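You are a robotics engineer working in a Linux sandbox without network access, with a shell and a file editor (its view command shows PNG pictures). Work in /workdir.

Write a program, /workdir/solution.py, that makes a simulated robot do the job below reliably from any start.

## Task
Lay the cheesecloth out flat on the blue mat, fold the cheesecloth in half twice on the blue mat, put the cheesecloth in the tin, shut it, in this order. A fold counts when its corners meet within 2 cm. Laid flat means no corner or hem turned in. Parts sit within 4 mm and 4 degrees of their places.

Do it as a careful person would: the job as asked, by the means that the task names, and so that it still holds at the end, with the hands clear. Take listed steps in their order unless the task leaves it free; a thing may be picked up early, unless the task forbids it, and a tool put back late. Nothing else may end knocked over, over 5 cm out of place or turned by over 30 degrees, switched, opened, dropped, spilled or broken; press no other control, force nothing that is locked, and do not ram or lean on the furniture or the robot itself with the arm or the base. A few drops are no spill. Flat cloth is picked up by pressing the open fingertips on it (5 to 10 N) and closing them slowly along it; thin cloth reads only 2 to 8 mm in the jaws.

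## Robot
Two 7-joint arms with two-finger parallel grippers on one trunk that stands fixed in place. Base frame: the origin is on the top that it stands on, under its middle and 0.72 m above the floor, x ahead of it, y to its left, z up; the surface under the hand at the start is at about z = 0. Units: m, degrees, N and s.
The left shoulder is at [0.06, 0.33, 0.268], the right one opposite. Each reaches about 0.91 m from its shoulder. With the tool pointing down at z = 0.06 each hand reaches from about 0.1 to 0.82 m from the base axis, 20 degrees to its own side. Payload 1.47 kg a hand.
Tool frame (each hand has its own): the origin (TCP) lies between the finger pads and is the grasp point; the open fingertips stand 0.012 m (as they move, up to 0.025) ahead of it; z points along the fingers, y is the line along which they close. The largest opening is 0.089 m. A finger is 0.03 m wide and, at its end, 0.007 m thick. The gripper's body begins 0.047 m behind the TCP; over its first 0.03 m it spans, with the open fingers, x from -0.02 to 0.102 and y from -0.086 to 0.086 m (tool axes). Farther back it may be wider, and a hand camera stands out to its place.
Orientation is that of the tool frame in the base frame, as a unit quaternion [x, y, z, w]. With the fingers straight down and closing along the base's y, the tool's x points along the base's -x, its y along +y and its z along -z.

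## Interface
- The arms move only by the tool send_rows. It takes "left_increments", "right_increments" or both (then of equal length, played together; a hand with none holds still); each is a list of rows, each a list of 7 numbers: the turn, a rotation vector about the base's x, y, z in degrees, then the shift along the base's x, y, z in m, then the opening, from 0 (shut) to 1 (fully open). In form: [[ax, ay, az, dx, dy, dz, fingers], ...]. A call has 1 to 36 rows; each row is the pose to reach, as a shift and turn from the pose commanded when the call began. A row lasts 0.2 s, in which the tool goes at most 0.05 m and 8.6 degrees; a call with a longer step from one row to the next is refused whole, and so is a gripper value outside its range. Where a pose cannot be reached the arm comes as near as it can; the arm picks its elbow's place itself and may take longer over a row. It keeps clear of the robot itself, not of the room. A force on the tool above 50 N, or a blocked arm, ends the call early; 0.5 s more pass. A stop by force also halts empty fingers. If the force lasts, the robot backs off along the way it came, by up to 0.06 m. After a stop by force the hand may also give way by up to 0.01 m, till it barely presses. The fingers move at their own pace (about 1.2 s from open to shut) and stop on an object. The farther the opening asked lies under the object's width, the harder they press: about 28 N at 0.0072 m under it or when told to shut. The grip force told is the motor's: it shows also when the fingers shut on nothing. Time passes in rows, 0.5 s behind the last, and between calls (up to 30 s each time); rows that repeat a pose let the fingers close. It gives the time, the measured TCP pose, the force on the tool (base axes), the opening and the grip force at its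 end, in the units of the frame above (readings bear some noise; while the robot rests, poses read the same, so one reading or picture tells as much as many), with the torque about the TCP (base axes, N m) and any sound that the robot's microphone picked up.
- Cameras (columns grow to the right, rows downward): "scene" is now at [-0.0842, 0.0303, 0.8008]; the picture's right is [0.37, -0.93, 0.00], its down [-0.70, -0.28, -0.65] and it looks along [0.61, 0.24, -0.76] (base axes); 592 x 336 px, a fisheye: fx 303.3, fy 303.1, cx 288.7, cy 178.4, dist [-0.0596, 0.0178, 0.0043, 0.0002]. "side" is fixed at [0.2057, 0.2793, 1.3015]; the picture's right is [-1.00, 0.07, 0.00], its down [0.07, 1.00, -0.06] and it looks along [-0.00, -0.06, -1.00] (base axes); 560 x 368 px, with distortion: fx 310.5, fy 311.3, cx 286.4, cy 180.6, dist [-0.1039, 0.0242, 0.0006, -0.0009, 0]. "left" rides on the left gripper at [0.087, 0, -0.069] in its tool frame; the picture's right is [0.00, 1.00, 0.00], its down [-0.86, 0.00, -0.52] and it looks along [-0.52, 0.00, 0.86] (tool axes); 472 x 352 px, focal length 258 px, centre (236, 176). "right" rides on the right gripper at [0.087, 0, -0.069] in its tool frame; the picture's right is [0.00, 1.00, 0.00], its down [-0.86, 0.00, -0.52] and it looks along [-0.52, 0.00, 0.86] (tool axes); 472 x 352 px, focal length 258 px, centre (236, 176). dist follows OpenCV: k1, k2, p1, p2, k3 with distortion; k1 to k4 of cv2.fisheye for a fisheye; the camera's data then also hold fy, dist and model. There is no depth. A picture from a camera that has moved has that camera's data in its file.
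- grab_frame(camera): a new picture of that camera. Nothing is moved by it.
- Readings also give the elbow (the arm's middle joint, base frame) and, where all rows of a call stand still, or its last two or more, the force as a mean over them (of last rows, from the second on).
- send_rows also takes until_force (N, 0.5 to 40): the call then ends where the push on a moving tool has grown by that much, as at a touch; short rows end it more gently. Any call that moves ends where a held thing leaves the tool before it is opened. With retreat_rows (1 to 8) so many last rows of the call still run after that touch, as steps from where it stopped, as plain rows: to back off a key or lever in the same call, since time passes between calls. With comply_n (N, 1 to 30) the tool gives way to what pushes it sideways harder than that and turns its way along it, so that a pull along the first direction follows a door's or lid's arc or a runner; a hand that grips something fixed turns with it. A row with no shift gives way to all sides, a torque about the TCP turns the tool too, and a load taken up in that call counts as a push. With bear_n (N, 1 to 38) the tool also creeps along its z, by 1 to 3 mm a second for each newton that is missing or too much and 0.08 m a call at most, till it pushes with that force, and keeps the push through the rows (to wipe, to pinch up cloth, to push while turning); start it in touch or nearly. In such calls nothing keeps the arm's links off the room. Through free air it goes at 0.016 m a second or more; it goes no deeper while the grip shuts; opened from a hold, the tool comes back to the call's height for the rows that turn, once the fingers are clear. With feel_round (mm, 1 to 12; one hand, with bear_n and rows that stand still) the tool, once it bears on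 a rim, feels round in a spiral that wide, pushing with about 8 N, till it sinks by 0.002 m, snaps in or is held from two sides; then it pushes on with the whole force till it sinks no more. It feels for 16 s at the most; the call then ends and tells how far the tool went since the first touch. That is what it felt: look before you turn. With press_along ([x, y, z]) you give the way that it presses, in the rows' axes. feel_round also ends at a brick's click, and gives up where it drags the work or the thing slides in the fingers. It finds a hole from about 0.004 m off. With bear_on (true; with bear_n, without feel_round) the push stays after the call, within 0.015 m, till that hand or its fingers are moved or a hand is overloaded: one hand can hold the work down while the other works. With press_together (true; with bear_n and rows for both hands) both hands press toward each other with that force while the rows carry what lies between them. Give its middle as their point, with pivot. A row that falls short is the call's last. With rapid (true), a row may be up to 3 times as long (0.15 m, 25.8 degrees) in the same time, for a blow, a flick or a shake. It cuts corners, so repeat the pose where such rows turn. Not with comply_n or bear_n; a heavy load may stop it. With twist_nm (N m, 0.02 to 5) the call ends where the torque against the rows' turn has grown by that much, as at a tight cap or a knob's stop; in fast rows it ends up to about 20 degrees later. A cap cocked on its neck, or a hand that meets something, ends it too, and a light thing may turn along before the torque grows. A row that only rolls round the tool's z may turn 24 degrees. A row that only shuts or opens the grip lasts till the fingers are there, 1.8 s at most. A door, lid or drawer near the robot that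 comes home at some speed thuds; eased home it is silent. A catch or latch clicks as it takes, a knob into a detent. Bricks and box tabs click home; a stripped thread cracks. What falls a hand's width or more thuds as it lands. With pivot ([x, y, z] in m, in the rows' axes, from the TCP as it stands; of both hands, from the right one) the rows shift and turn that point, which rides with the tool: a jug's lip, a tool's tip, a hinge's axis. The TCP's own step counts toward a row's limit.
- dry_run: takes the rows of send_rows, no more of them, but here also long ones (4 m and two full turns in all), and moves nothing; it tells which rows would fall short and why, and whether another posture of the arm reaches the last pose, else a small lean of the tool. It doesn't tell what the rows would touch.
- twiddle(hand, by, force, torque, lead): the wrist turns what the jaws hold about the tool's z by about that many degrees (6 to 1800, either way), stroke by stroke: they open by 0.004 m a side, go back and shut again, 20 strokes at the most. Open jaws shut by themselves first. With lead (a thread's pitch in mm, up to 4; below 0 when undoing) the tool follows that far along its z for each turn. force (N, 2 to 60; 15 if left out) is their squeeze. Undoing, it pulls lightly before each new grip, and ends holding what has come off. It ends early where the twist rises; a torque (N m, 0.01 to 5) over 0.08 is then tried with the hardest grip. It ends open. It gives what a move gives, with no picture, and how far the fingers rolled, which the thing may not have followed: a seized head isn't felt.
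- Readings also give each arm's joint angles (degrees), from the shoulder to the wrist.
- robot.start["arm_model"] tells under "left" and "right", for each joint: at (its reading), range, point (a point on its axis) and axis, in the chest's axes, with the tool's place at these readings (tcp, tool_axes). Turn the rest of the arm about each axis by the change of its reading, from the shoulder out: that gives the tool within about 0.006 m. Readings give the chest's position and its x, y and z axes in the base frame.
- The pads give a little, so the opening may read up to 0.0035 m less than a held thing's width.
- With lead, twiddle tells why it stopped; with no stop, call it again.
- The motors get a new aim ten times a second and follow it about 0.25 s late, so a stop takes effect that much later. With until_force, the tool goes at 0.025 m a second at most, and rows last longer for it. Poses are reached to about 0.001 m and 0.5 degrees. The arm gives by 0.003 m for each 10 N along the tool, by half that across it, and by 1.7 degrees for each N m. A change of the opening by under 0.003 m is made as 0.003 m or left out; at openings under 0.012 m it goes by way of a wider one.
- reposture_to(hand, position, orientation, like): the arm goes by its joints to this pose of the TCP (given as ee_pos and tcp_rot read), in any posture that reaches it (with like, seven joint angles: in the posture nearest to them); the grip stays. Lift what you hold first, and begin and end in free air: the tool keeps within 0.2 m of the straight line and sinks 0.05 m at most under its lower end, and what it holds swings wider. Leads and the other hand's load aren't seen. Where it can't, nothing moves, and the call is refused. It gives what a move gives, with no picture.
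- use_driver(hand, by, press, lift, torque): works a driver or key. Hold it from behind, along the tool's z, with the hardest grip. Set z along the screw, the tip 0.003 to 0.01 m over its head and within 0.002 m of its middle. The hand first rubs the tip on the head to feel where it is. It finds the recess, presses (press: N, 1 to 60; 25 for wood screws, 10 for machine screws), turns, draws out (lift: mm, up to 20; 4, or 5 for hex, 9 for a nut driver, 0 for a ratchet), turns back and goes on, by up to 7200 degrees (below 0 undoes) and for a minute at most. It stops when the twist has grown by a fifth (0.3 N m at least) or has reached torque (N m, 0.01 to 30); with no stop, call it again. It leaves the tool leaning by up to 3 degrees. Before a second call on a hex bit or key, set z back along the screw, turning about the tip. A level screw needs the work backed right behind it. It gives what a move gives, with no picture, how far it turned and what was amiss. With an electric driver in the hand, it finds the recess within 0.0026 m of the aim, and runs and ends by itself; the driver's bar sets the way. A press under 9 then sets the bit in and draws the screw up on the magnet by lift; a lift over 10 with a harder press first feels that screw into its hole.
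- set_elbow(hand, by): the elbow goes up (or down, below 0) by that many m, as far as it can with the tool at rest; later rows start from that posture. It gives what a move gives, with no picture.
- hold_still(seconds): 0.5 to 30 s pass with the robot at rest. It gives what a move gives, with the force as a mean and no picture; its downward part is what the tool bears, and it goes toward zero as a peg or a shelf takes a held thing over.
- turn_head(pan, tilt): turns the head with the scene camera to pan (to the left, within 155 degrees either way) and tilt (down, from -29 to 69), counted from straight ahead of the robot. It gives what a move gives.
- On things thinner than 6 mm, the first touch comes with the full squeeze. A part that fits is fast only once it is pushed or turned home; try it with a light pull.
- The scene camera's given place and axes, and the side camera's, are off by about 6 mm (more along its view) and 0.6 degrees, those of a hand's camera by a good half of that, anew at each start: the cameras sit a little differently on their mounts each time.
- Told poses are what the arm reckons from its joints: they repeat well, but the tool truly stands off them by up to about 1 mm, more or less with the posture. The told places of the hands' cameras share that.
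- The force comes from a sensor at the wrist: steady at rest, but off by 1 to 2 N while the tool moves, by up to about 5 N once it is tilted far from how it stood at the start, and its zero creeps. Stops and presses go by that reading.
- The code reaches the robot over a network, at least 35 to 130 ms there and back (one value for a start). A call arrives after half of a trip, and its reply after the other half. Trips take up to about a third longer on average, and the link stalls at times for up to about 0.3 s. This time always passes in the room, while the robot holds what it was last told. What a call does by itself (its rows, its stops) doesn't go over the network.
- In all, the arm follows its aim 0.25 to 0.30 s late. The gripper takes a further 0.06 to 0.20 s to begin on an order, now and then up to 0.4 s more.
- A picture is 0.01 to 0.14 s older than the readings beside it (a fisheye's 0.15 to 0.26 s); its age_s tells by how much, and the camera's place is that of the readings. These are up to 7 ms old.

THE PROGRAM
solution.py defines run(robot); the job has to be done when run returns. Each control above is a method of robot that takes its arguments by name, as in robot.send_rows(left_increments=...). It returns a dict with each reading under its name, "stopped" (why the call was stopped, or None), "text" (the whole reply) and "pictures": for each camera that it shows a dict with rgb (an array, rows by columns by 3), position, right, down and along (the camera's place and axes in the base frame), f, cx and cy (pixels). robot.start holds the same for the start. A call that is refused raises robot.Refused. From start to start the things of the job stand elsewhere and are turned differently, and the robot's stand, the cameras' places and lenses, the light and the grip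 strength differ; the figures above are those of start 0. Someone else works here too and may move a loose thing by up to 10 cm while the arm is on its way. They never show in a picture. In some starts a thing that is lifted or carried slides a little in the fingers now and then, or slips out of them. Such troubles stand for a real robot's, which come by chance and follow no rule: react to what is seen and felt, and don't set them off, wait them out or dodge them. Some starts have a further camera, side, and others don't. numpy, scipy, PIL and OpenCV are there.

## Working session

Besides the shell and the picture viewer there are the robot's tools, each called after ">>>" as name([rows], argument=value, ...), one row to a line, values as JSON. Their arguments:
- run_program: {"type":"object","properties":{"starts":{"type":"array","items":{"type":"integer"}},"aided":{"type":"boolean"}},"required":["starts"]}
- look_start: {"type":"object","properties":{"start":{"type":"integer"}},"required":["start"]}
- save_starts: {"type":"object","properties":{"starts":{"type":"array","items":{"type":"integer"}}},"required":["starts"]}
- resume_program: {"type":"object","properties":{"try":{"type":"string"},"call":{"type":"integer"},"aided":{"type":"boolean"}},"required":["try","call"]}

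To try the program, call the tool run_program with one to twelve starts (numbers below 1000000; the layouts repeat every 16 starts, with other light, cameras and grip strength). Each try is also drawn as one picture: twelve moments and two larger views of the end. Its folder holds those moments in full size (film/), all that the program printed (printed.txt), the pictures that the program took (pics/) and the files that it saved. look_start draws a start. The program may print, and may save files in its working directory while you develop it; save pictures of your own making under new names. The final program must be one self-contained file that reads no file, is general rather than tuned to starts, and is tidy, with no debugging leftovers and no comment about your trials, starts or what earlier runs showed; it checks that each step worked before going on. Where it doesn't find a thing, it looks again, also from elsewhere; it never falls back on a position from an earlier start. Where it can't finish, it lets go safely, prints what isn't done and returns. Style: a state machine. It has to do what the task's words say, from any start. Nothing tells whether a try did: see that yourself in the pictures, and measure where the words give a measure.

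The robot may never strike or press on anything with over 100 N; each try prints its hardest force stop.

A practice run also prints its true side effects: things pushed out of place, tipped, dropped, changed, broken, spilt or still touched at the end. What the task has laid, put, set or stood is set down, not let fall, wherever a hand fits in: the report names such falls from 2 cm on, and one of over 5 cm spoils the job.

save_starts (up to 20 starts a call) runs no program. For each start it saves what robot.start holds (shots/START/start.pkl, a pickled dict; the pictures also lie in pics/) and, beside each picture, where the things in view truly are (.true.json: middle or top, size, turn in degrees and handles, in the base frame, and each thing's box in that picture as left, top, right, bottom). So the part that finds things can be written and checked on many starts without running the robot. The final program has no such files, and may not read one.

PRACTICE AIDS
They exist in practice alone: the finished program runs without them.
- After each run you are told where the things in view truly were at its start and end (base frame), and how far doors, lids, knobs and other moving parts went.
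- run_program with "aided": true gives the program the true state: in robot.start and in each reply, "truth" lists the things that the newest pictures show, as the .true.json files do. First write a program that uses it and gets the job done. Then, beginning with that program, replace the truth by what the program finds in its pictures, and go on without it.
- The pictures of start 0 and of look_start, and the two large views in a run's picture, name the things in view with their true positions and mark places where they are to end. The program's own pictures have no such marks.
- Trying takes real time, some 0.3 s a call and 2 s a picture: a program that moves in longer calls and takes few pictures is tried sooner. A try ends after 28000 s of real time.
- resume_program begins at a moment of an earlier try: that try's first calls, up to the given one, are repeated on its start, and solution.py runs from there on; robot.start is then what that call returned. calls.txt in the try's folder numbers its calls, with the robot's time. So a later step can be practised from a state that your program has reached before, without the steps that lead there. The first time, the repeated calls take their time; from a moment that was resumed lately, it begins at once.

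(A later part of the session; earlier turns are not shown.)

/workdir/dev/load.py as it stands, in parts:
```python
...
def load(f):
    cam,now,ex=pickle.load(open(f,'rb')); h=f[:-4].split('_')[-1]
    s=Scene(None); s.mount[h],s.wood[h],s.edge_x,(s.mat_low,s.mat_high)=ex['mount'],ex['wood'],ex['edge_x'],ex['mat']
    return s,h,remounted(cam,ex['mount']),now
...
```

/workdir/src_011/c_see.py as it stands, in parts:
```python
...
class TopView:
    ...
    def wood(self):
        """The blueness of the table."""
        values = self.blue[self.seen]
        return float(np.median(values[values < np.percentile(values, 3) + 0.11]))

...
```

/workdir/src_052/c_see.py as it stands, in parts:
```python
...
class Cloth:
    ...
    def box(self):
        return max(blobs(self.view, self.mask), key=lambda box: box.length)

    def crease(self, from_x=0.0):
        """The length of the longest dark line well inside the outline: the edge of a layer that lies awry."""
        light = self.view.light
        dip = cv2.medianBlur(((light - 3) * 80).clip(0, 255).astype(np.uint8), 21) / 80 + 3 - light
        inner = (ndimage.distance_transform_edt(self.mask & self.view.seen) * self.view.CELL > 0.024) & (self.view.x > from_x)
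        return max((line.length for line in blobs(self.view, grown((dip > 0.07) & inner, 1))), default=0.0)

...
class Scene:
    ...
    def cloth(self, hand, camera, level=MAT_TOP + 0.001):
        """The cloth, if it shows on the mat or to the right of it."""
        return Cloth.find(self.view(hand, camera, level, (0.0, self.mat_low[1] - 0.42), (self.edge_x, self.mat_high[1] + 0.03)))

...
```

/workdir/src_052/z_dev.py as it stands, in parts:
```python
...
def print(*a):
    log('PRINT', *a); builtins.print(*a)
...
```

```bash
cd /workdir; sed -n 400,760p src/d_job.py; cat src/x24.py; cat src/z_dev.py; cat dev/res2.sh
```

```text
            return self.corner_spot(second, cloth.corner_toward(direction(farthest - held)))

        self.take_second(second, held - [0, 0.3 * SIDES[first]], [-180, -180 + 45 * SIDES[second]], trailing)
        span = float(np.clip(length(body.pose(second).tips[:2] - held), 0.2, 0.3))
        fingers.carry(fingers.abreast(0.38, self.aside(), 0.26, span, self.facing_yaws()))
        span = fingers.stretch(0.42 - span)
        right_suits = abs(wrap(fingers.twist['right'] - 135)) < 30
        if right_suits and span > DIAGONAL_SPAN:
            return self.halve
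        self.handovers += 1
        if self.handovers > 6:
            raise Setback('no two opposite corners were found')
        keep_right = right_suits and fingers.cornered['right'] and span > CLOTH_SIDE - 0.01 and self.handovers % 3
        self.holder = 'right' if keep_right else second
        fingers.let_go([OTHER[self.holder]])
        body.park(OTHER[self.holder])
        return self.draw_out

    def aside(self):
        """The y at which the triangle is laid, its side corner clear of the mat's rim."""
        return min(0.0, self.scene.mat_low[1] - 0.03)

    def facing_yaws(self):
        return {h: self.fingers.yaw_for(h, -90 * side, *((x, self.aside() + 0.18 * side) for x in (0.18, self.scene.edge_x)))
                for h, side in SIDES.items()}

    def halve(self):
        """Lays the cloth down as a triangle, one side corner standing out toward the robot."""
        body, fingers, edge_x = self.body, self.fingers, self.scene.edge_x
        start, end, y, yaws = max(0.175, edge_x - 0.31), edge_x - 0.025, self.aside(), self.facing_yaws()
        span = length(body.pose('left').tips - body.pose('right').tips) - 0.015
        fingers.carry(fingers.abreast(start, y, 0.26, span, yaws), wait=2)
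        fingers.carry(fingers.abreast(start + 0.16, y, 0.07, span, yaws), fingers.abreast(end, y, 0.012, span, yaws), speed=0.15)
        fingers.let_go(['left'])
        return self.take_side_corner

    def take_side_corner(self):
        held = self.body.pose('right').tips[:2]
        self.take_second('left', held + [-0.15, 0.17], [-180, -135, -225], lambda cloth: Spot.at_corner(cloth.corner_toward(unit(180)), 0))
        return self.lay

    def lay(self):
        """With two neighbouring corners held: lets the cloth hang, then draws it over the table's edge onto the mat."""
        body, fingers, scene, ahead = self.body, self.fingers, self.scene, unit(0)
        foot, drop, beyond = SHOULDER['left'], CLOTH_SIDE - 0.02, scene.edge_x + 0.04
        end, y = max(scene.mat_high[0] - 0.022 - drop, foot[0] + 0.08), scene.mat_low[1] + 0.175
        beside_foot = math.sqrt(max(0, 0.104 ** 2 - (end - foot[0]) ** 2))
        if abs(y + HEM_SPAN / 2 - foot[1]) < beside_foot:
            y = foot[1] + beside_foot - HEM_SPAN / 2
        yaws = {h: fingers.yaw_for(h, -45 * sign, (0.25, y + 0.11 * sign), (beyond, y + 0.11 * sign)) for h, sign in SIDES.items()}
        here = {hand: body.pose(hand) for hand in HANDS}
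        span = min(length(here['left'].tips - here['right'].tips), CLOTH_SIDE - 0.11)
        hang = fingers.abreast(scene.edge_x - 0.08, y - 0.05, 0.29, span, yaws, ahead)
        fingers.carry({h: body.eased(h, (2 * here[h].tips + hang[h].tips) / 3 + 0.06 * UP, (2 * here[h].yaw + yaws[h]) / 3)
                       for h in HANDS}, hang)
        span = fingers.stretch(0.10) - 0.006
        if abs(span - HEM_SPAN) > 0.03:
            raise Setback('the hands do not hold the ends of one hem')

        def at(x, z):
            return fingers.abreast(x, y, z, span, yaws, ahead)

        fingers.carry(at(beyond, drop + 0.035), at(beyond, drop - 0.035), wait=2)
        fingers.carry(at(scene.edge_x - 0.07, 0.11), at(end + 0.08, 0.045), at(end + 0.02, 0.028), speed=0.12)
        fingers.carry({h: pose.moved(0.014 * math.sin(math.radians(length(pose.lean))) * UP)
                       for h, pose in at(end, MAT_TOP + 0.006).items()}, speed=0.05)
        self.stage, self.cloth_at, self.mends = LAID, np.array([end + drop / 2, y]), 0
        fingers.rub({h: unit(-90 * sign) for h, sign in SIDES.items()}, 0.0, PINCH, 3 + length(body.pose('left').lean) / 20)
        body.withdraw(HANDS)
        return self.assess

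    def mend(self):
        """Kneads the place where the laid cloth falls short of a square; that rolls out a corner or a hem that is turned in."""
        cloth, box, (place, lack) = self.cloth, self.cloth.box(), self.cloth.bluntest()
        axes, self.mends = (unit(box.yaw), unit(box.yaw + 90)), self.mends + 1
        out = direction(sum(axis * np.sign(axis @ lack) for axis in axes if abs(axis @ lack) > 0.45 * length(lack)))
        if length(lack) < 0.015:
            out = axes[1] * np.sign(axes[1] @ unit(-45)) * (1 if self.mends < 4 else -1)
            place = cloth.rim(box.middle, out)
        edge = cloth.rim(place + unit(heading(out) + 90) * np.clip(0.15 * cross(out, cloth.middle - place), -0.016, 0.016), out)
        hand = 'right' if place[1] < box.middle[1] else 'left'
        self.body.park(OTHER[hand])
        self.fingers.knead(hand, edge - 0.075 * out, out, [0.75, 0.15, 0.95])
        return self.assess

    # ---- folding

    def fold_once(self):
        """Lifts the cloth by its middle line, so that both halves hang together, and lays them down one on the other."""
        fingers, scene, ahead = self.fingers, self.scene, unit(0)
        tips = self.square_tips()
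        middles = {h: tips[far] + direction(tips[near] - tips[far]) * 0.147 for h, near, far in (('left', 0, 3), ('right', 1, 2))}
        across = direction(middles['left'] - middles['right'])
        along = unit(heading(across) - 90)
        self.body.park('right')
        if not fingers.pinch({h: Spot(self.cloth.rim(middles[h], sign * across) - sign * across * PINCH_IN, along, -90, heading(along))
                              for h, sign in SIDES.items()}):
            raise Setback('a hem was missed')
        self.stage, y = FOLDED_ONCE, scene.mat_low[1] + 0.175
        x, middle_x = min(scene.mat_high[0] + 0.045, 0.5), max(tips[:, 0].mean(), 0.3)
        yaws = {h: fingers.yaw_for(h, 0, (middle_x, y + 0.14 * sign), (x, y + 0.14 * sign)) for h, sign in SIDES.items()}
        fingers.carry(fingers.abreast(middle_x, y, 0.16, CLOTH_SIDE - 0.05, yaws, ahead), speed=0.12)
        span = fingers.stretch(0.06) - 0.008
        fingers.carry(fingers.abreast(x, y, 0.155, span, yaws, ahead), wait=2)
        fingers.carry(*(fingers.abreast(x - back, y, z, span, yaws, ahead) for back, z in ((0.06, 0.105), (0.16, 0.04), (0.2, 0.015))),
                      speed=0.1)
        fingers.let_go(HANDS)
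        self.cloth_at = np.array([x - 0.145, y])
        return self.assess

    def fold_twice(self):
        """Turns the strip's right end over onto its left end, the left hand at its far corner and the right hand at its near one.
        The hands lean apart, which keeps the arms clear of each other."""
        body, fingers, scene, box = self.body, self.fingers, self.scene, self.cloth.box()
        along = unit(90 + wrap(box.yaw - 90, 180))
        ahead = unit(heading(along) - 90)
        right_end, left_end = self.cloth.rim(box.middle, -along), self.cloth.rim(box.middle, along)
        far, near = self.cloth.by_corner(right_end, -along, ahead, 0.017), self.cloth.by_corner(right_end, -along, -ahead, 0.012)
        target = self.cloth.by_corner(left_end, along, ahead, 0.019)
        curled = np.clip(CLOTH_SIDE - (target - far) @ along, 0, 0.016)
        flap = (STRIP_TAKE - 0.005 + curled) * along
        body.go('left', body.eased('left', [*(far + 0.2 * along), 0.1], -180))
        down = fingers.scoop({'left': Spot(far, along, -180, 90), 'right': Spot(near, along, 0, 90)}, {'right': 14 * ahead})
        fingers.check_layers(down, along, SCOOP, -along)
        start, beside = down['left'].tips[:2], (down['right'].tips - down['left'].tips)[:2] @ ahead * ahead

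        def at(place, z, left_pitch, right_pitch, opening=0.0):
            """Both hands, with the left one's right fingertip at the place."""
            poses = {'left': Pose.tips_at([*place, z], down['left'].yaw, left_pitch * along - 4 * ahead),
                     'right': Pose.tips_at([*(place + beside), z + 0.005 + 0.011 * opening], down['right'].yaw, right_pitch * along + 13 * ahead)}
            return {h: pose.moved(pose.rot.apply([0, -SIDES[h] * opening * JAW / 2, 0])) for h, pose in poses.items()}

        self.stage, self.cloth_at, self.loose_end = FOLDED_TWICE, target - 0.075 * along - 0.06 * ahead, target
        landing = target - flap
        fingers.carry(at((start + landing) / 2, 0.095, -10, 8), at(landing - 0.05 * along, 0.078, -12, 12), speed=0.1)
        cloth = scene.cloth('left', scene.camera('left'))
        with suppress(Setback):
            seen = cloth.by_corner(target, along, ahead, 0.019) if cloth else target
            target = seen if length(seen - target) < 0.02 else target
        landing, openings = target - flap, np.array([0.12, 0.24, 0.36, 0.45, 0.45])
        fingers.carry(at(landing - 0.01 * along, 0.04, -8, 14), at(landing, 0.014, 0, 15), speed=0.08, wait=1)
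        body.play({h: [at(landing, 0.014, 9 * o, 15 + 11 * o, o)[h] for o in openings] for h in HANDS}, dict.fromkeys(HANDS, openings))
        body.play(body.route(at(target + 0.012 * along, 0.012, 4, 22, 0.45), 0.04, 38))
        body.play(body.route(at(target + 0.006 * along, 0.06, 0, 22, 0.45), 0.2, 38))
        body.move({'right': body.pose('right').moved([0, -0.25, 0.04])}, may_lean=True)
        return self.flatten

    def flatten(self):
        """Strokes out the pleat that the grip has left at the loose corners."""
        self.body.park('right')
        cloth = self.see_cloth('left', self.cloth_at, 0.28, [-180])
        out = unit(wrap(cloth.box().yaw, 90) + 45)
        if cloth.box().length < 0.2:
            self.fingers.smooth(cloth.tip_toward(out), out)
        return self.assess

    # ---- the tin

    def stow(self):
        """Takes the packet by its four loose corners, so that none can shift, and lays it down along the tin's diagonal."""
        body, fingers, scene, box = self.body, self.fingers, self.scene, self.cloth.box()
        self.tin = scene.find_tin(self.tin)
        out = unit(wrap(box.yaw, 90) + 45)
        down = fingers.gather(box, out, self.cloth.rim(box.corner_toward(out), out))
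        fingers.check_layers(down, -out, GATHER)
        here, self.loose_end = down['left'], None
        fingers.carry({'left': body.eased('left', [*(here.tips[:2] - out * 0.1), 0.245], here.yaw)}, speed=0.1)

        def over_tin(offset, z, lean=-10):
            way, yaw = unit(self.tin.yaw + 45), here.yaw + wrap(self.tin.yaw + 45 - heading(out))
            return {'left': body.eased('left', [*(self.tin.middle + way * offset), z], yaw, lean=lean * way, spare=0.4)}

        for offset in (-0.04, -0.08, 0.0, -0.04):
            fingers.carry(over_tin(offset, 0.265, 15), speed=0.12, wait=1)
            last, self.tin = self.tin, scene.follow_tin(scene.camera('left'), self.tin) or self.tin
            if self.tin is not last and length(self.tin.middle - last.middle) < 0.01:
                break
        else:
            raise Setback('the tin is not in sight')
        fingers.carry(over_tin(-0.095, 0.257), speed=0.12, wait=3)
        fingers.carry(*(over_tin(*step) for step in ((-0.095, 0.202), (-0.06, 0.152), (0.018, 0.075), (0.06, 0.04), (0.074, 0.014))), speed=0.08)
        fingers.release(['left'], GATHER.opening)
        self.stage = STOWED
        body.withdraw(['left'])
        return self.settle

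    def see_stowed(self):
        scene = self.scene
        self.tin = scene.find_tin(self.tin)
        cloth = scene.cloth_in_tin(scene.camera('left'), self.tin)
        box = cloth and cloth.box()
        if not cloth or cloth.area < 0.8 * box.length * box.width or box.width < CLOTH_SIDE / 2 - 0.025 or cloth.crease() > 0.05:
            self.stage = HEAP
            raise Setback('the packet does not lie folded in the tin')
        return cloth

    def settle(self):
        """Strokes out the pleat that the grip has left in the packet's corner."""
        for _ in range(2):
            cloth, diagonal = self.see_stowed(), unit(self.tin.yaw + 45)
            self.fingers.smooth(cloth.tip_toward(diagonal), diagonal)
        return self.check_stowed

    def check_stowed(self):
        self.see_stowed()
        return self.take_lid

    def fetch_back(self):
        """Brings a cloth that lies badly in or on the tin back to the table."""
        body, fingers, scene = self.body, self.fingers, self.scene
        self.stage = HEAP
        body.park('right')
        tin = self.tin = scene.find_tin(self.tin)
        cloth = scene.cloth_in_tin(scene.camera('left'), tin)
        if cloth is None:
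            raise Setback('the cloth is not in sight')
        place = tin.middle + np.clip(cloth.middle - tin.middle, -0.04, 0.04)
        if not fingers.pinch({'left': Spot(place, unit(tin.yaw + 90), -180, 0)}):
            raise Setback('the cloth was missed')
        self.cloth_at = np.array([scene.edge_x - 0.17, scene.mat_low[1] + 0.05])
        fingers.carry(*({'left': body.eased('left', p, -180)} for p in ([*place, 0.33], [*self.cloth_at, 0.33], [*self.cloth_at, 0.03])))
        fingers.let_go(['left'])
        return self.assess

    def take_lid(self):
        """Feels down to the lid astride its handle and grips that."""
        body, scene = self.body, self.scene
        lid = self.lid = scene.find_lid(self.lid)
        yaw = -155 + wrap(lid.yaw + 155, 180)
        pose = body.eased('left', [*lid.middle, lid.top], yaw, unit(yaw), spare=0.1)
        body.hover({'left': pose}, 0.45, 0.06)
        bars = scene.bars(scene.shelf_view(scene.camera('left'), lid.top + 0.02))
        if not any(abs(cross(bar.middle - lid.middle, unit(lid.yaw))) < 0.006 and length(bar.middle - lid.middle) < 0.02 for bar in bars):
            raise Setback('the lid is not where it was')
        body.move({'left': pose.moved(0.012 * UP)}, speed=0.1)
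        if not body.move({'left': pose.moved(-0.016 * UP)}, speed=0.02, until_force=4):
            raise Setback('the lid was not felt')
        body.move({'left': body.pose('left').moved(0.005 * UP)})
        body.set_grips({'left': 0.0})
        if not 0.006 < body.gap('left') < 0.02:
            body.set_grips({'left': 0.45})
            raise Setback('the handle was missed')
        self.lid_hold = body.pose('left').tips[2] - (lid.top if self.covers(lid) else LID_TOP), pose.lean @ unit(yaw)
        if self.covers(lid):
            raise Setback('the lid has to be put on anew')
        self.lid_place = replace(lid, yaw=yaw)
        return self.shut

    def covers(self, lid):
        return self.lid_place is not None and length(lid.middle - self.tin.middle) < TIN_SIDE - 0.02

    def lid_pose(self, middle, yaw, top):
        """The pose that has the held lid level at that place."""
        above, lean = self.lid_hold
        return Pose.tips_at([*middle, top + above], yaw, unit(yaw) * lean)

    def carry_lid(self, middle, yaw, top):
        """Takes the lid over the tin's rim to a place and lowers it till it touches; tells whether it got as low as it should."""
        body, here, high = self.body, self.body.pose('left'), LID_SHUT + 0.035
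        between = (here.tips[:2] + middle) / 2 + [0, 0.12 * length(here.tips[:2] - middle)]
        body.move({'left': [self.lid_pose(here.tips[:2], here.yaw, high), self.lid_pose(between, (here.yaw + yaw) / 2, high),
                            self.lid_pose(middle, yaw, high), self.lid_pose(middle, yaw, top + 0.024)]}, speed=0.12)
        if body.gap('left') < 0.006:
            raise Setback('the lid has slipped out')
        body.move({'left': self.lid_pose(middle, yaw, top - 0.008)}, speed=0.02, until_force=6)
        return body.pose('left').tips[2] - self.lid_hold[0] < top + 0.005

    def let_lid_go(self):
        self.body.set_grips({'left': 0.45})
        self.lid_hold = None
        self.body.withdraw(['left'])

    def shut(self):
        body, tin = self.body, self.tin
        yaw = (-90 if body.pose('left').yaw > -200 else -270) + tin.yaw
        if not self.carry_lid(tin.middle, yaw, LID_SHUT):
            raise Setback('the lid does not go down over the rim')
        self.lid = replace(self.lid, middle=tin.middle)
        self.let_lid_go()
        return self.check_shut

    def check_shut(self):
        lid = self.lid = self.scene.find_lid(self.lid)
        if not self.covers(lid):
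            return self.check_stowed
        if length(lid.middle - self.tin.middle) > 0.005 or abs(wrap(lid.yaw - self.tin.yaw, 90)) > 3 or lid.top > LID_SHUT + 0.007:
            return self.take_lid
        self.stage = SHUT
        print('The cloth lies folded in the shut tin.')
        return None

    # ---- setbacks

    def free_hands(self):
        """Sets down what the hands hold and lifts them clear."""
        body, fingers = self.body, self.fingers
        holding = [hand for hand in HANDS if body.holds(hand)]
        for hand in HANDS:
            if hand not in holding and (body.pose(hand).tips[2] < 0.12 or body.close_together()):
                body.withdraw([hand])
        if self.lid_hold:
            if holding:
                self.carry_lid(self.lid_place.middle, self.lid_place.yaw, LID_TOP)
                self.lid = self.lid_place
            self.let_lid_go()
        elif holding:
            for hand in set(HANDS) - set(holding):
                if body.pose(hand).tips[2] > 0.05:
                    body.park(hand)
            here = {hand: body.pose(hand) for hand in holding}
            middle = np.mean([pose.tips for pose in here.values()], axis=0)
            low = middle[2] < 0.04 and middle[0] < self.scene.edge_x and middle[1] < self.scene.mat_high[1]
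            place = middle[:2] if low else np.array([self.scene.edge_x - 0.16, np.clip(middle[1], -0.1, self.scene.mat_low[1] + 0.15)])
            heights = [0.015] if low else [max(middle[2], 0.2), 0.03]
            body.move({h: [body.eased(h, [*(p.tips[:2] - middle[:2] + place), z], p.yaw, lean=p.lean * body.close_together())
                           for z in heights] for h, p in here.items()},
                      may_lean=True)
            self.cloth_at = place
            fingers.let_go(holding)

    def free_hands_plainly(self):
        """The last resort, which no limit of the arms' postures bars: over the table, down to a touch, open, and up."""
        body = self.body
        for hand in HANDS:
            if body.holds(hand):
                here = body.pose(hand)
                over = here.moved([min(0, self.scene.edge_x - 0.1 - here.tips[0]), 0, 0])
                body.play(body.route({hand: [over, over.moved((0.015 - here.tips[2]) * UP)]}, 0.1, 38), until_force=6)
                body.set_grips({hand: 0.45})
        self.lid_hold = None
        body.play(body.route({h: body.pose(h).moved(max(0, 0.15 - body.pose(h).tips[2]) * UP) for h in HANDS}, 0.15, 38))

    def clear(self):
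        try:
            self.free_hands()
        except Setback as setback:
            print(f'free_hands: {setback}')
            self.free_hands_plainly()

    def recover(self):
        self.clear()
        if not self.surveyed:
            return self.survey
        return self.assess if self.stage < STOWED else self.check_shut

    def give_up(self):
        print('Not done: ' + ', '.join(STEPS[self.stage:]))
        with suppress(Setback):
            self.clear()
        return None


def run(robot):
    Job(robot).run()
exec(open('/workdir/src/z_exp.py').read())
N = start_no()
def setup(job):
    rec = job.recover
    def recover():
        return None if time.time() - T0 > (500 if job.stage < FOLDED_ONCE else 1100) else rec()
    job.recover = recover
def spread(self, tip, out, back=0.026, wide=0.55):
    body = self.body
    place = tip - back * out
    pose = body.eased('left', [*place, 0.013], wrist_yaw('left', place, heading(out) + 180), spare=0.4)
    body.hover({'left': pose}, 0.0); body.set_grips({'left': 0.0}); body.move({'left': pose}, speed=0.06)
    self.rub({'left': np.zeros(2)}, 0.0, wide, 8)
    body.play({'left': [body.pose('left')] * 15}, bear_n=8)
    body.withdraw(['left']); own('spread')
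def stroke(self, tip, out):
    body = self.body
    pin = tip - 0.05 * out
    pose = body.eased('left', [*pin, 0.013], wrist_yaw('left', pin, heading(out) + 90), lean=8 * out, spare=0.4)
    body.hover({'left': pose}, 0.0); body.set_grips({'left': 0.0}); body.move({'left': pose}, speed=0.06)
    self.rub({'left': -out}, 0.0, 0.42, 12)
    here = body.pose('left'); own('mid')
    body.play({'left': [Pose.tips_at(here.tips, here.yaw, here.lean - out * 11 * min(1, k / 6)) for k in range(1, 25)]}, bear_n=10)
    body.withdraw(['left']); own('stroke')
def press(self, tip, out):
    body = self.body
    place = tip - 0.016 * out
    pose = body.eased('left', [*place, 0.012], wrist_yaw('left', place, heading(out) + 180), spare=0.4)
    body.hover({'left': pose}, 0.0); body.set_grips({'left': 0.0}); body.move({'left': pose}, speed=0.06)
    body.play({'left': [pose] * 30}, bear_n=10)
    body.withdraw(['left']); own('press')
def settle(self):
    STATE[0] = 'settle'; log('RES V', N % 3); own('released')
    for op in ((spread, stroke, press), (stroke, spread, press), (press, spread, stroke))[N % 3]:
        cloth, diagonal = self.see_stowed(), unit(self.tin.yaw + 45)
        op(self.fingers, cloth.tip_toward(diagonal), diagonal)
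    return self.check_stowed
Job.settle = settle
hook(Job, 'fold_twice', before=lambda s: own('strip'))
hook(Fingers, 'smooth', before=lambda s, *a: own('presmooth'), after=lambda s, r, *a: own('smoothed'))
hook(Fingers, 'release', before=lambda s, *a: STATE[0] in ('stow',) and own('held'))
hook(Job, 'check_stowed', before=lambda s: own('final'))
hook(Cloth, 'crease', after=lambda s, r, *a: log(f'     crease {r:.3f} blunt {length(s.bluntest()[1]):.3f}'))


import time, pickle, os, traceback, builtins, re, functools
np.set_printoptions(precision=4, suppress=True, linewidth=200)
T0 = time.time()
def log(*a):
    with open('log.txt', 'a') as F: builtins.print(*a, file=F)
def print(*a):
    log('PRINT', *a); builtins.print(*a)
def start_no(): return int(re.search(r'start(\d+)', os.getcwd()).group(1))
def truth(body, name, key=None):
    for t in body.now.get('truth') or []:
        if t['name'] == name and (key is None or key in t): return t
STATE = ['']
_call = Body.call
_n = [0]
def call(self, control, **a):
    t = self.now['time']
    r = _call(self, control, **a)
    extra = [l[:200] for l in r['text'].split('\n') if l and not l.startswith(('time', 'left_', 'right_', 'chest', 'head', 'right joints', 'left joints', 'taken', 'hardest', 'stops so'))]
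    who = '<'.join(f.name for f in traceback.extract_stack()[-2:-8:-1] if f.name not in ('play', '<module>', 'wrapped', 'run'))
    with open('moves.txt', 'a') as F:
        builtins.print(f"{self.now['time']:.1f} +{self.now['time']-t:.1f} {control} {who}", *[f"| {h[0]} {self.pose(h).tips} {self.pose(h).yaw:.0f} {self.pose(h).lean.round(0)} g{self.gap(h)*1e3:.1f} J{np.array(self.joints(h)).round(0).astype(int).tolist()} F{self.now[h+'_ft_force']}" for h in HANDS if h + '_increments' in a or a.get('hand') == h], *extra, file=F)
    if extra and control != 'dry_run' and 'as much as was asked' not in str(extra): log(f"{self.now['time']:.1f} note", extra)
    if control == 'grab_frame':
        _n[0] += 1
        job = JOB[0]
        extra = dict(mount=job.scene.mount.get(a['camera']), wood=job.scene.wood.get(a['camera']), edge_x=job.scene.edge_x, mat=(job.scene.mat_low, job.scene.mat_high))
        pickle.dump((r['pictures'][a['camera']], {k: v for k, v in self.now.items() if k not in ('pictures', 'arm_model')}, extra), open(f"p{_n[0]:03d}_{STATE[0]}_{a['camera']}.pkl", 'wb'))
        c = truth(self, 'cheesecloth') or {}
        l, t = truth(self, 'tin lid') or {}, truth(self, 'tin', 'centre') or {}
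        if STATE[0] in ('take_lid', 'shut', 'check_shut') or 'lid' in STATE[0]: log(f"{self.now['time']:.1f} pic {_n[0]} {STATE[0]} lid {l.get('centre')} {l.get('yaw')} {l.get('tilt')} tin {t.get('centre')} {t.get('yaw')}")
        elif STATE[0] != 'survey': log(f"{self.now['time']:.1f} pic {_n[0]} {STATE[0]} own {c.get('own_corners')} open {c.get('lies_open')} top {c.get('top_z')}")
    return r
Body.call = call
JOB = [None]
Corner.__repr__ = lambda s: f'C({s.tip} ang {s.angle:.0f} out {heading(s.out):.0f} run {s.runs[0]*1e3:.0f},{s.runs[1]*1e3:.0f} sc {s.score:.2f})'
Box.__repr__ = lambda s: f'B({s.middle} yaw {s.yaw:.1f} {s.length:.4f} x {s.width:.4f} top {s.top:.4f})'
def hook(cls, name, before=None, after=None):
    f = getattr(cls, name)
    @functools.wraps(f)
    def wrapped(self, *a, **k):
        if before: before(self, *a)
        r = f(self, *a, **k)
        if after: after(self, r, *a)
        return r
    setattr(cls, name, wrapped)
def snap(tag, cam):
    s = STATE[0]; STATE[0] = tag; JOB[0].body.picture(cam); STATE[0] = s
for _name in ('survey assess take_heap draw_out take_trailing_corner halve take_side_corner lay mend fold_once fold_twice flatten stow settle check_stowed fetch_back take_lid shut check_shut recover give_up').split():
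    def _b(self, _name=_name): STATE[0] = _name; log(f"{self.body.now['time']:.1f} == {_name} (stage {self.stage}; call {len(open('moves.txt').readlines()) if os.path.exists('moves.txt') else 0})")
    if hasattr(Job, _name): hook(Job, _name, _b)
def _cloth(self, c, *a):
    if c is None: return log('     no cloth')
    b = c.box(); y = wrap(b.yaw, 90); tips = np.array([c.tip_toward(unit(y + t)) for t in (135, -135, -45, 45)])
    log(f'     {b} fill {c.area/b.length/b.width:.3f} sight {c.in_sight.mean():.2f} sides {np.linalg.norm(tips - np.roll(tips, 1, 0), axis=1).round(3)}')
    if JOB[0].stage == HEAP:
        for x in c.corners[:3]: log('    ', x)
hook(Scene, 'cloth', after=_cloth); hook(Scene, 'cloth_in_tin', after=_cloth)
hook(Scene, 'calibrate', after=lambda s, r, h, *a: log('     calib', h, r, (s.mount[h][:3] * 1e3).round(1), np.degrees(s.mount[h][3:]).round(2), 'wood', round(s.wood[h], 3), 'edge', s.edge_x))
hook(Scene, 'spot_tin', after=lambda s, r, *a: log('     tin', r)); hook(Scene, 'spot_lid', after=lambda s, r, *a: log('     lid', r))
hook(Fingers, 'stretch', after=lambda s, r, *a: log(f'     span {r:.3f}'))
hook(Fingers, 'pinch', after=lambda s, r, spots: log('     pinch', {h: s.body.gap(h) for h in spots}))
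hook(Fingers, 'scoop', after=lambda s, r, *a: [log('     scoop', s.body.gap(h), h, p.tips) for h, p in r.items()])
hook(Body, 'apart', after=lambda s, r, rows: (lambda m: m < 0.05 and log(f'     room {m:.3f}'))(min(l.room_to(r_) for l, r_ in zip(*(rows.get(h, [s.pose(h)] * len(next(iter(rows.values())))) for h in HANDS)))))
hook(Job, '__init__', after=lambda s, r, *a: (JOB.__setitem__(0, s), setup(s)))
_run = run
def run(robot):
    try: _run(robot)
    except Exception: log(traceback.format_exc()); print(traceback.format_exc()[-400:])
    print(STATE, round(time.time() - T0))
for d in "$@"; do echo "=== $d"; grep -E "^RES|^PRINT [a-z_]+:" $d/log.txt | sed -E -e 's/hand \[[^]]*\] \[(0\.[0-9]+) +(-?0\.[0-9]+) +[^]]*\]/@\1,\2/' -e 's/ -?[0-9.]+ \[[^]]*\]$//' -e 's/^RES //' -e 's/, /,/g' -e 's/ g (0\.0[0-9]{2})[0-9]* .*/ g\1/' | awk '/^smoothed/{s=$0} !(/^presmooth/ && p=="smoothed" && n++>0) && !/^stowed/ {print} {p=$1}' | cut -c1-130; done
```

```bash
cd /workdir; cp -r src src_053; ls runs/053_*295*/ | head -60; grep -n -B3 -A6 "does not lie" runs/053_*295*/log.txt | cut -c1-200 | head -40; cat dev/pv.py; cat src/z_exp.py; cat dev/mock.py | head -60
```

```text
calls.txt
film
film.png
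log.txt
moves.txt
p001_survey_right.pkl
p002_survey_right.pkl
p003_survey_right.pkl
p004_survey_right.pkl
p005_survey_left.pkl
p006_survey_left.pkl
p007_survey_left.pkl
p008_survey_left.pkl
p009_assess_right.pkl
p010_assess_right.pkl
p011_take_trailing_corner_left.pkl
p012_take_side_corner_left.pkl
p013_assess_right.pkl
p014_assess_left.pkl
pics
printed.txt
solution.py
42-159.6 == assess (stage 2; call 72)
43-166.8 pic 14 assess own [[0.423, 0.387, 0.004], [0.43, 0.382, 0.004], [0.433, 0.087, 0.006], [0.429, 0.088, 0.004]] open 0.5 top 0.019
44-     B([0.3559 0.2337] yaw 90.2 0.3040 x 0.1568 top 0.0000) fill 0.791 sight 1.00 sides [0.155 0.302 0.119 0.267]
45:PRINT assess: the cloth does not lie as it should
46-PRINT ['assess'] 545
import sys,glob,pickle,cv2,numpy as np
from PIL import Image
ims=[]
for a in sys.argv[3:]:
    r,s,ns=a.split(':')
    for n in ns.split(','):
        f=glob.glob(f'/workdir/runs/{r}_start{s}/p{int(n):03d}_*.pkl')[0]
        im=pickle.load(open(f,'rb'))[0]['rgb'].copy(); sc=float(sys.argv[2])
        im=cv2.resize(im,None,fx=sc,fy=sc,interpolation=cv2.INTER_AREA if sc<1 else cv2.INTER_CUBIC)
        cv2.putText(im,f'{s} {f.split("/")[-1][1:-4]}',(2,14),0,0.5,(255,0,0),1); ims.append(im)
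n=int(sys.argv[1]); ims+=[np.zeros_like(ims[0])]*(-len(ims)%n)
Image.fromarray(np.vstack([np.hstack(ims[i:i+n]) for i in range(0,len(ims),n)])).save('/workdir/pics/m.png')
exec(open('/workdir/src/z_resume.py').read())
RUN = int(os.environ.get('RUNV') or re.search(r'/(\d+)_start', os.getcwd()).group(1))
def setup(job): pass
def own(tag, pic=False):
    job = JOB[0]
    if pic: snap(tag, 'left')
    c = np.array(truth(job.body, 'cheesecloth')['own_corners']); p = job.body.pose('left').tips
    D = c[:, None] - c
    log('RES', tag, 'hand', p.round(3), c[0], ((c[1:] - c[0]) * 1e3).round().astype(int).tolist(), '2D %.0f 3D %.0f' % (np.linalg.norm(D[..., :2], axis=2).max() * 1e3, np.linalg.norm(D, axis=2).max() * 1e3), 'g', job.body.gap('left'), job.body.gap('right'), job.body.now['left_ft_force'][2], job.body.now['left_ft_torque'])
"""kinematic stand-in for the robot: draws rough pictures, checks that the program runs"""
import sys,pickle,os,numpy as np,glob,json,types,cv2
from scipy.spatial.transform import Rotation
src=open('/workdir/solution.py').read()
n=int(sys.argv[1]); os.makedirs(f'/tmp/mock/000_start{n}',exist_ok=True); os.chdir(f'/tmp/mock/000_start{n}')
for f in glob.glob('*'): os.remove(f)
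mod=types.ModuleType('sol'); sys.modules['sol']=mod; G=mod.__dict__; exec(src,G)
T={}
for f in glob.glob(f'/workdir/shots/{n%16}/pics/*.true.json'):
    for t in json.load(open(f))['things']: T.setdefault(t['name'],{}).update(t)
U=G['unit']; m=np.array(T['blue mat']['top'][:2]); far=m[0]+0.19
tin=m+[0.077,0.34]
LID={'c':np.array(T['tin lid']['centre'][:2]) if 'tin lid' in T else np.array([0.05,0.62]),'yaw':T.get('tin lid',{}).get('yaw',30),'top':0.018}
class R:
    class Refused(Exception): pass
    def __init__(s):
        s.start=pickle.load(open(f'/workdir/shots/{n%16}/start.pkl','rb')); s.start['truth']=[{'name':'cheesecloth','own_corners':[[*(tin+0.07),0.01]]*4,'centre':[0,0,0]}]
        s.now=dict(s.start); s.m={h:G['ArmModel'](h,s.start['arm_model'][h],np.array(s.start['chest position'])) for h in G['HANDS']}
    def rep(s,dt,stopped=None): s.now['time']+=dt; return {**s.now,'text':'','stopped':stopped,'pictures':{}}
    def set(s,h,p,r,like=None):
        P=types.SimpleNamespace(pos=p,rot=r); s.now[h+'_joint angles']=s.m[h].solve(like or s.now[h+'_joint angles'],P,8)[0].tolist()
        s.now[h+'_ee_pos']=p.tolist(); s.now[h+'_tcp_rot']=r.as_quat().tolist()
    def send_rows(s,**a):
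        st=G['STATE'][0]; stopped=None
        for h in G['HANDS']:
            rows=a.get(h+'_increments')
            if not rows: continue
            if 'until_force' in a: rows=rows[:max(1,len(rows)*(1 if st=='lay' else 2)//3)]; stopped='touch'
            assert len(rows)<=36; p0=np.array(s.now[h+'_ee_pos']); r0=Rotation.from_quat(s.now[h+'_tcp_rot']); last=(p0,r0)
            for row in rows:
                p,r=p0+row[3:6],Rotation.from_rotvec(row[:3],degrees=True)*r0
                assert np.linalg.norm(p-last[0])<=0.05 and np.degrees((r*last[1].inv()).magnitude())<=8.6 and 0<=row[6]<=1,row
                s.set(h,p,r); last=(p,r); s.now[h+'_finger_gap']=max(0.011 if st in('take_lid','shut') else 0.003,row[6]*0.0887)
            k=len(rows)
        return s.rep(k*0.2+0.6,stopped)
    def hold_still(s,seconds): return s.rep(seconds)
    def reposture_to(s,hand,position,orientation,like): s.set(hand,np.array(position),Rotation.from_quat(orientation),like); return s.rep(3)
    def grab_frame(s,camera):
        r=s.rep(0.1); job=G['JOB'][0]; st=G['STATE'][0]
        rot=Rotation.from_quat(s.now[camera+'_tcp_rot']); cam=dict(position=np.array(s.now[camera+'_ee_pos'])+rot.apply([0.087,0,-0.069]),right=rot.apply([0,1,0]),down=rot.apply([-0.856,0,-0.517]),along=rot.apply([-0.517,0,0.856]),f=258.4,cx=236,cy=176)
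        v,u=np.mgrid[:352*2,:472*2]; px=np.c_[u.ravel(),v.ravel()]/2-0.25; img=np.zeros((len(px),3),np.uint8); img[:]=(120,120,125)
        def poly(p,c,z=0.003):
            q=G['on_level'](cam,px,z); p=np.array(p); s_=np.array([G['cross'](b-a,q-a) for a,b in zip(p,np.roll(p,-1,0))])
            img[((s_>0).all(0)|(s_<0).all(0))]=c
        sq=np.array([[1,1],[-1,1],[-1,-1],[1,-1]]); rs=lambda c,y,a,b: c+(sq*[a,b])@np.array([U(y),U(y+90)])
        poly(rs([far+.03-1,0],0,1,2),(170,140,95),0); poly(m+sq*[0.19,0.2],(55,85,150))
        x=np.clip(far-0.12,0.32,0.38); A=np.array(T['cheesecloth']['own_corners'][3][:2]); d=G['heading'](A-T['cheesecloth']['centre'][:2])
        c=np.array([max(far-0.022-0.149,0.16+0.125),m[1]-0.025])
        shape={'take_trailing_corner':np.array([[x,-0.27],[x+0.09,0.0],[x,0.09],[x-0.09,0]]),
          'take_side_corner':np.array([[far,-0.21],[far,0.18],[far-0.21,-0.02]])}.get(st)
        if shape is None: shape=[np.array([A,A+0.11*U(d+135),A+0.2*U(d+160),A+0.22*U(d+180),A+0.2*U(d+200),A+0.11*U(d+225)]),c+sq*0.149,[min(far,.47)-.088,c[1]]+sq*[0.077,0.149],[min(far,.47)-.095,m[1]-0.08]+sq*0.076,0][min(job.stage,3)]
        intin=st in('settle','check_stowed','take_lid','shut','check_shut')
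        if not intin and not (st in('fold_twice','stow') and s.now['left_finger_gap']<0.01 and (st=='stow' or job.stage==2)): poly(shape,(190,180,140),0.004)
        poly(tin+sq*0.107,(175,178,185),0.05)
        if intin: poly(tin+sq*0.076,(190,180,140),0.014)
        L=LID if st!='check_shut' else {'c':tin,'yaw':90,'top':0.053}
        poly(rs(L['c'],L['yaw'],.112,.112),(175,178,185),L['top']); poly(rs(L['c'],L['yaw'],.04,.007),(30,70,160),L['top']+0.02)
        cam['rgb']=cv2.resize(img.reshape(704,944,3),(472,352),interpolation=cv2.INTER_AREA); r['pictures']={camera:cam}
        return r
G['run'](R())
```

```bash
cd /workdir; cat > dev/t43.py <<'E'
import sys,pickle,glob,types,numpy as np,cv2
from PIL import Image
src=''.join(open(f'/workdir/src/{n}.py').read() for n in ('a_geo','b_body','c_see'))
mod=types.ModuleType('sol'); sys.modules['sol']=mod; G=mod.__dict__; exec(src,G)
def scene(f):
    cam,now,ex=pickle.load(open(f,'rb')); h=f[:-4].split('_')[-1]
    s=G['Scene'](None); s.mount[h]=ex['mount']; s.wood[h]=ex['wood']; s.edge_x=ex['edge_x']; s.mat_low,s.mat_high=ex['mat']
    return s,h,G['remounted'](cam,ex['mount'])
if __name__=='__main__':
    f=glob.glob('/workdir/runs/053_start295/p014*')[0]
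    s,h,cam=scene(f); c=s.cloth(h,cam); print(s.wood, c.area/c.box().length/c.box().width, c.crease())
    rgb=cam['rgb']; b=G['blueness'](rgb)-s.wood[h]
    for y in range(60,260,25): print([ (tuple(int(v) for v in rgb[y,x]),round(float(b[y,x]),2)) for x in range(120,380,50)])
    v=c.view; m=np.dstack([c.mask*255,(v.blue*400).clip(0,255),(v.blue*400).clip(0,255)]).astype(np.uint8)[::-1,::-1]
    m=cv2.resize(m,None,fx=352/m.shape[0],fy=352/m.shape[0])
    Image.fromarray(np.hstack([rgb,m])).save('/workdir/pics/m.png')
E
python3 dev/t43.py
```

```text
{'left': -0.3394026756286621} 0.790760428120155 0.0
[((107, 142, 219), 0.9), ((106, 141, 217), 0.9), ((103, 140, 216), 0.91), ((104, 139, 216), 0.91), ((97, 130, 201), 0.91), ((98, 134, 206), 0.91)]
[((255, 255, 252), 0.32), ((252, 253, 246), 0.31), ((255, 255, 248), 0.31), ((255, 255, 250), 0.32), ((255, 255, 250), 0.32), ((104, 131, 195), 0.8)]
[((255, 255, 250), 0.32), ((255, 255, 244), 0.29), ((253, 253, 239), 0.29), ((255, 255, 246), 0.3), ((255, 255, 247), 0.31), ((225, 198, 151), 0.01)]
[((105, 117, 153), 0.61), ((254, 254, 244), 0.3), ((254, 255, 240), 0.28), ((255, 255, 247), 0.31), ((253, 253, 244), 0.31), ((246, 214, 165), 0.01)]
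[((87, 118, 184), 0.92), ((255, 255, 240), 0.28), ((255, 255, 228), 0.23), ((254, 254, 227), 0.23), ((254, 254, 235), 0.27), ((229, 196, 146), -0.03)]
[((87, 117, 182), 0.92), ((83, 110, 172), 0.91), ((90, 119, 183), 0.88), ((84, 113, 177), 0.92), ((85, 114, 177), 0.91), ((235, 204, 153), -0.01)]
[((85, 116, 181), 0.92), ((90, 123, 192), 0.93), ((113, 148, 216), 0.87), ((92, 124, 194), 0.92), ((91, 125, 194), 0.92), ((232, 203, 156), 0.02)]
[((44, 41, 42), 0.32), ((91, 125, 194), 0.92), ((95, 130, 199), 0.91), ((90, 124, 192), 0.92), ((89, 120, 188), 0.92), ((206, 182, 146), 0.04)]
```

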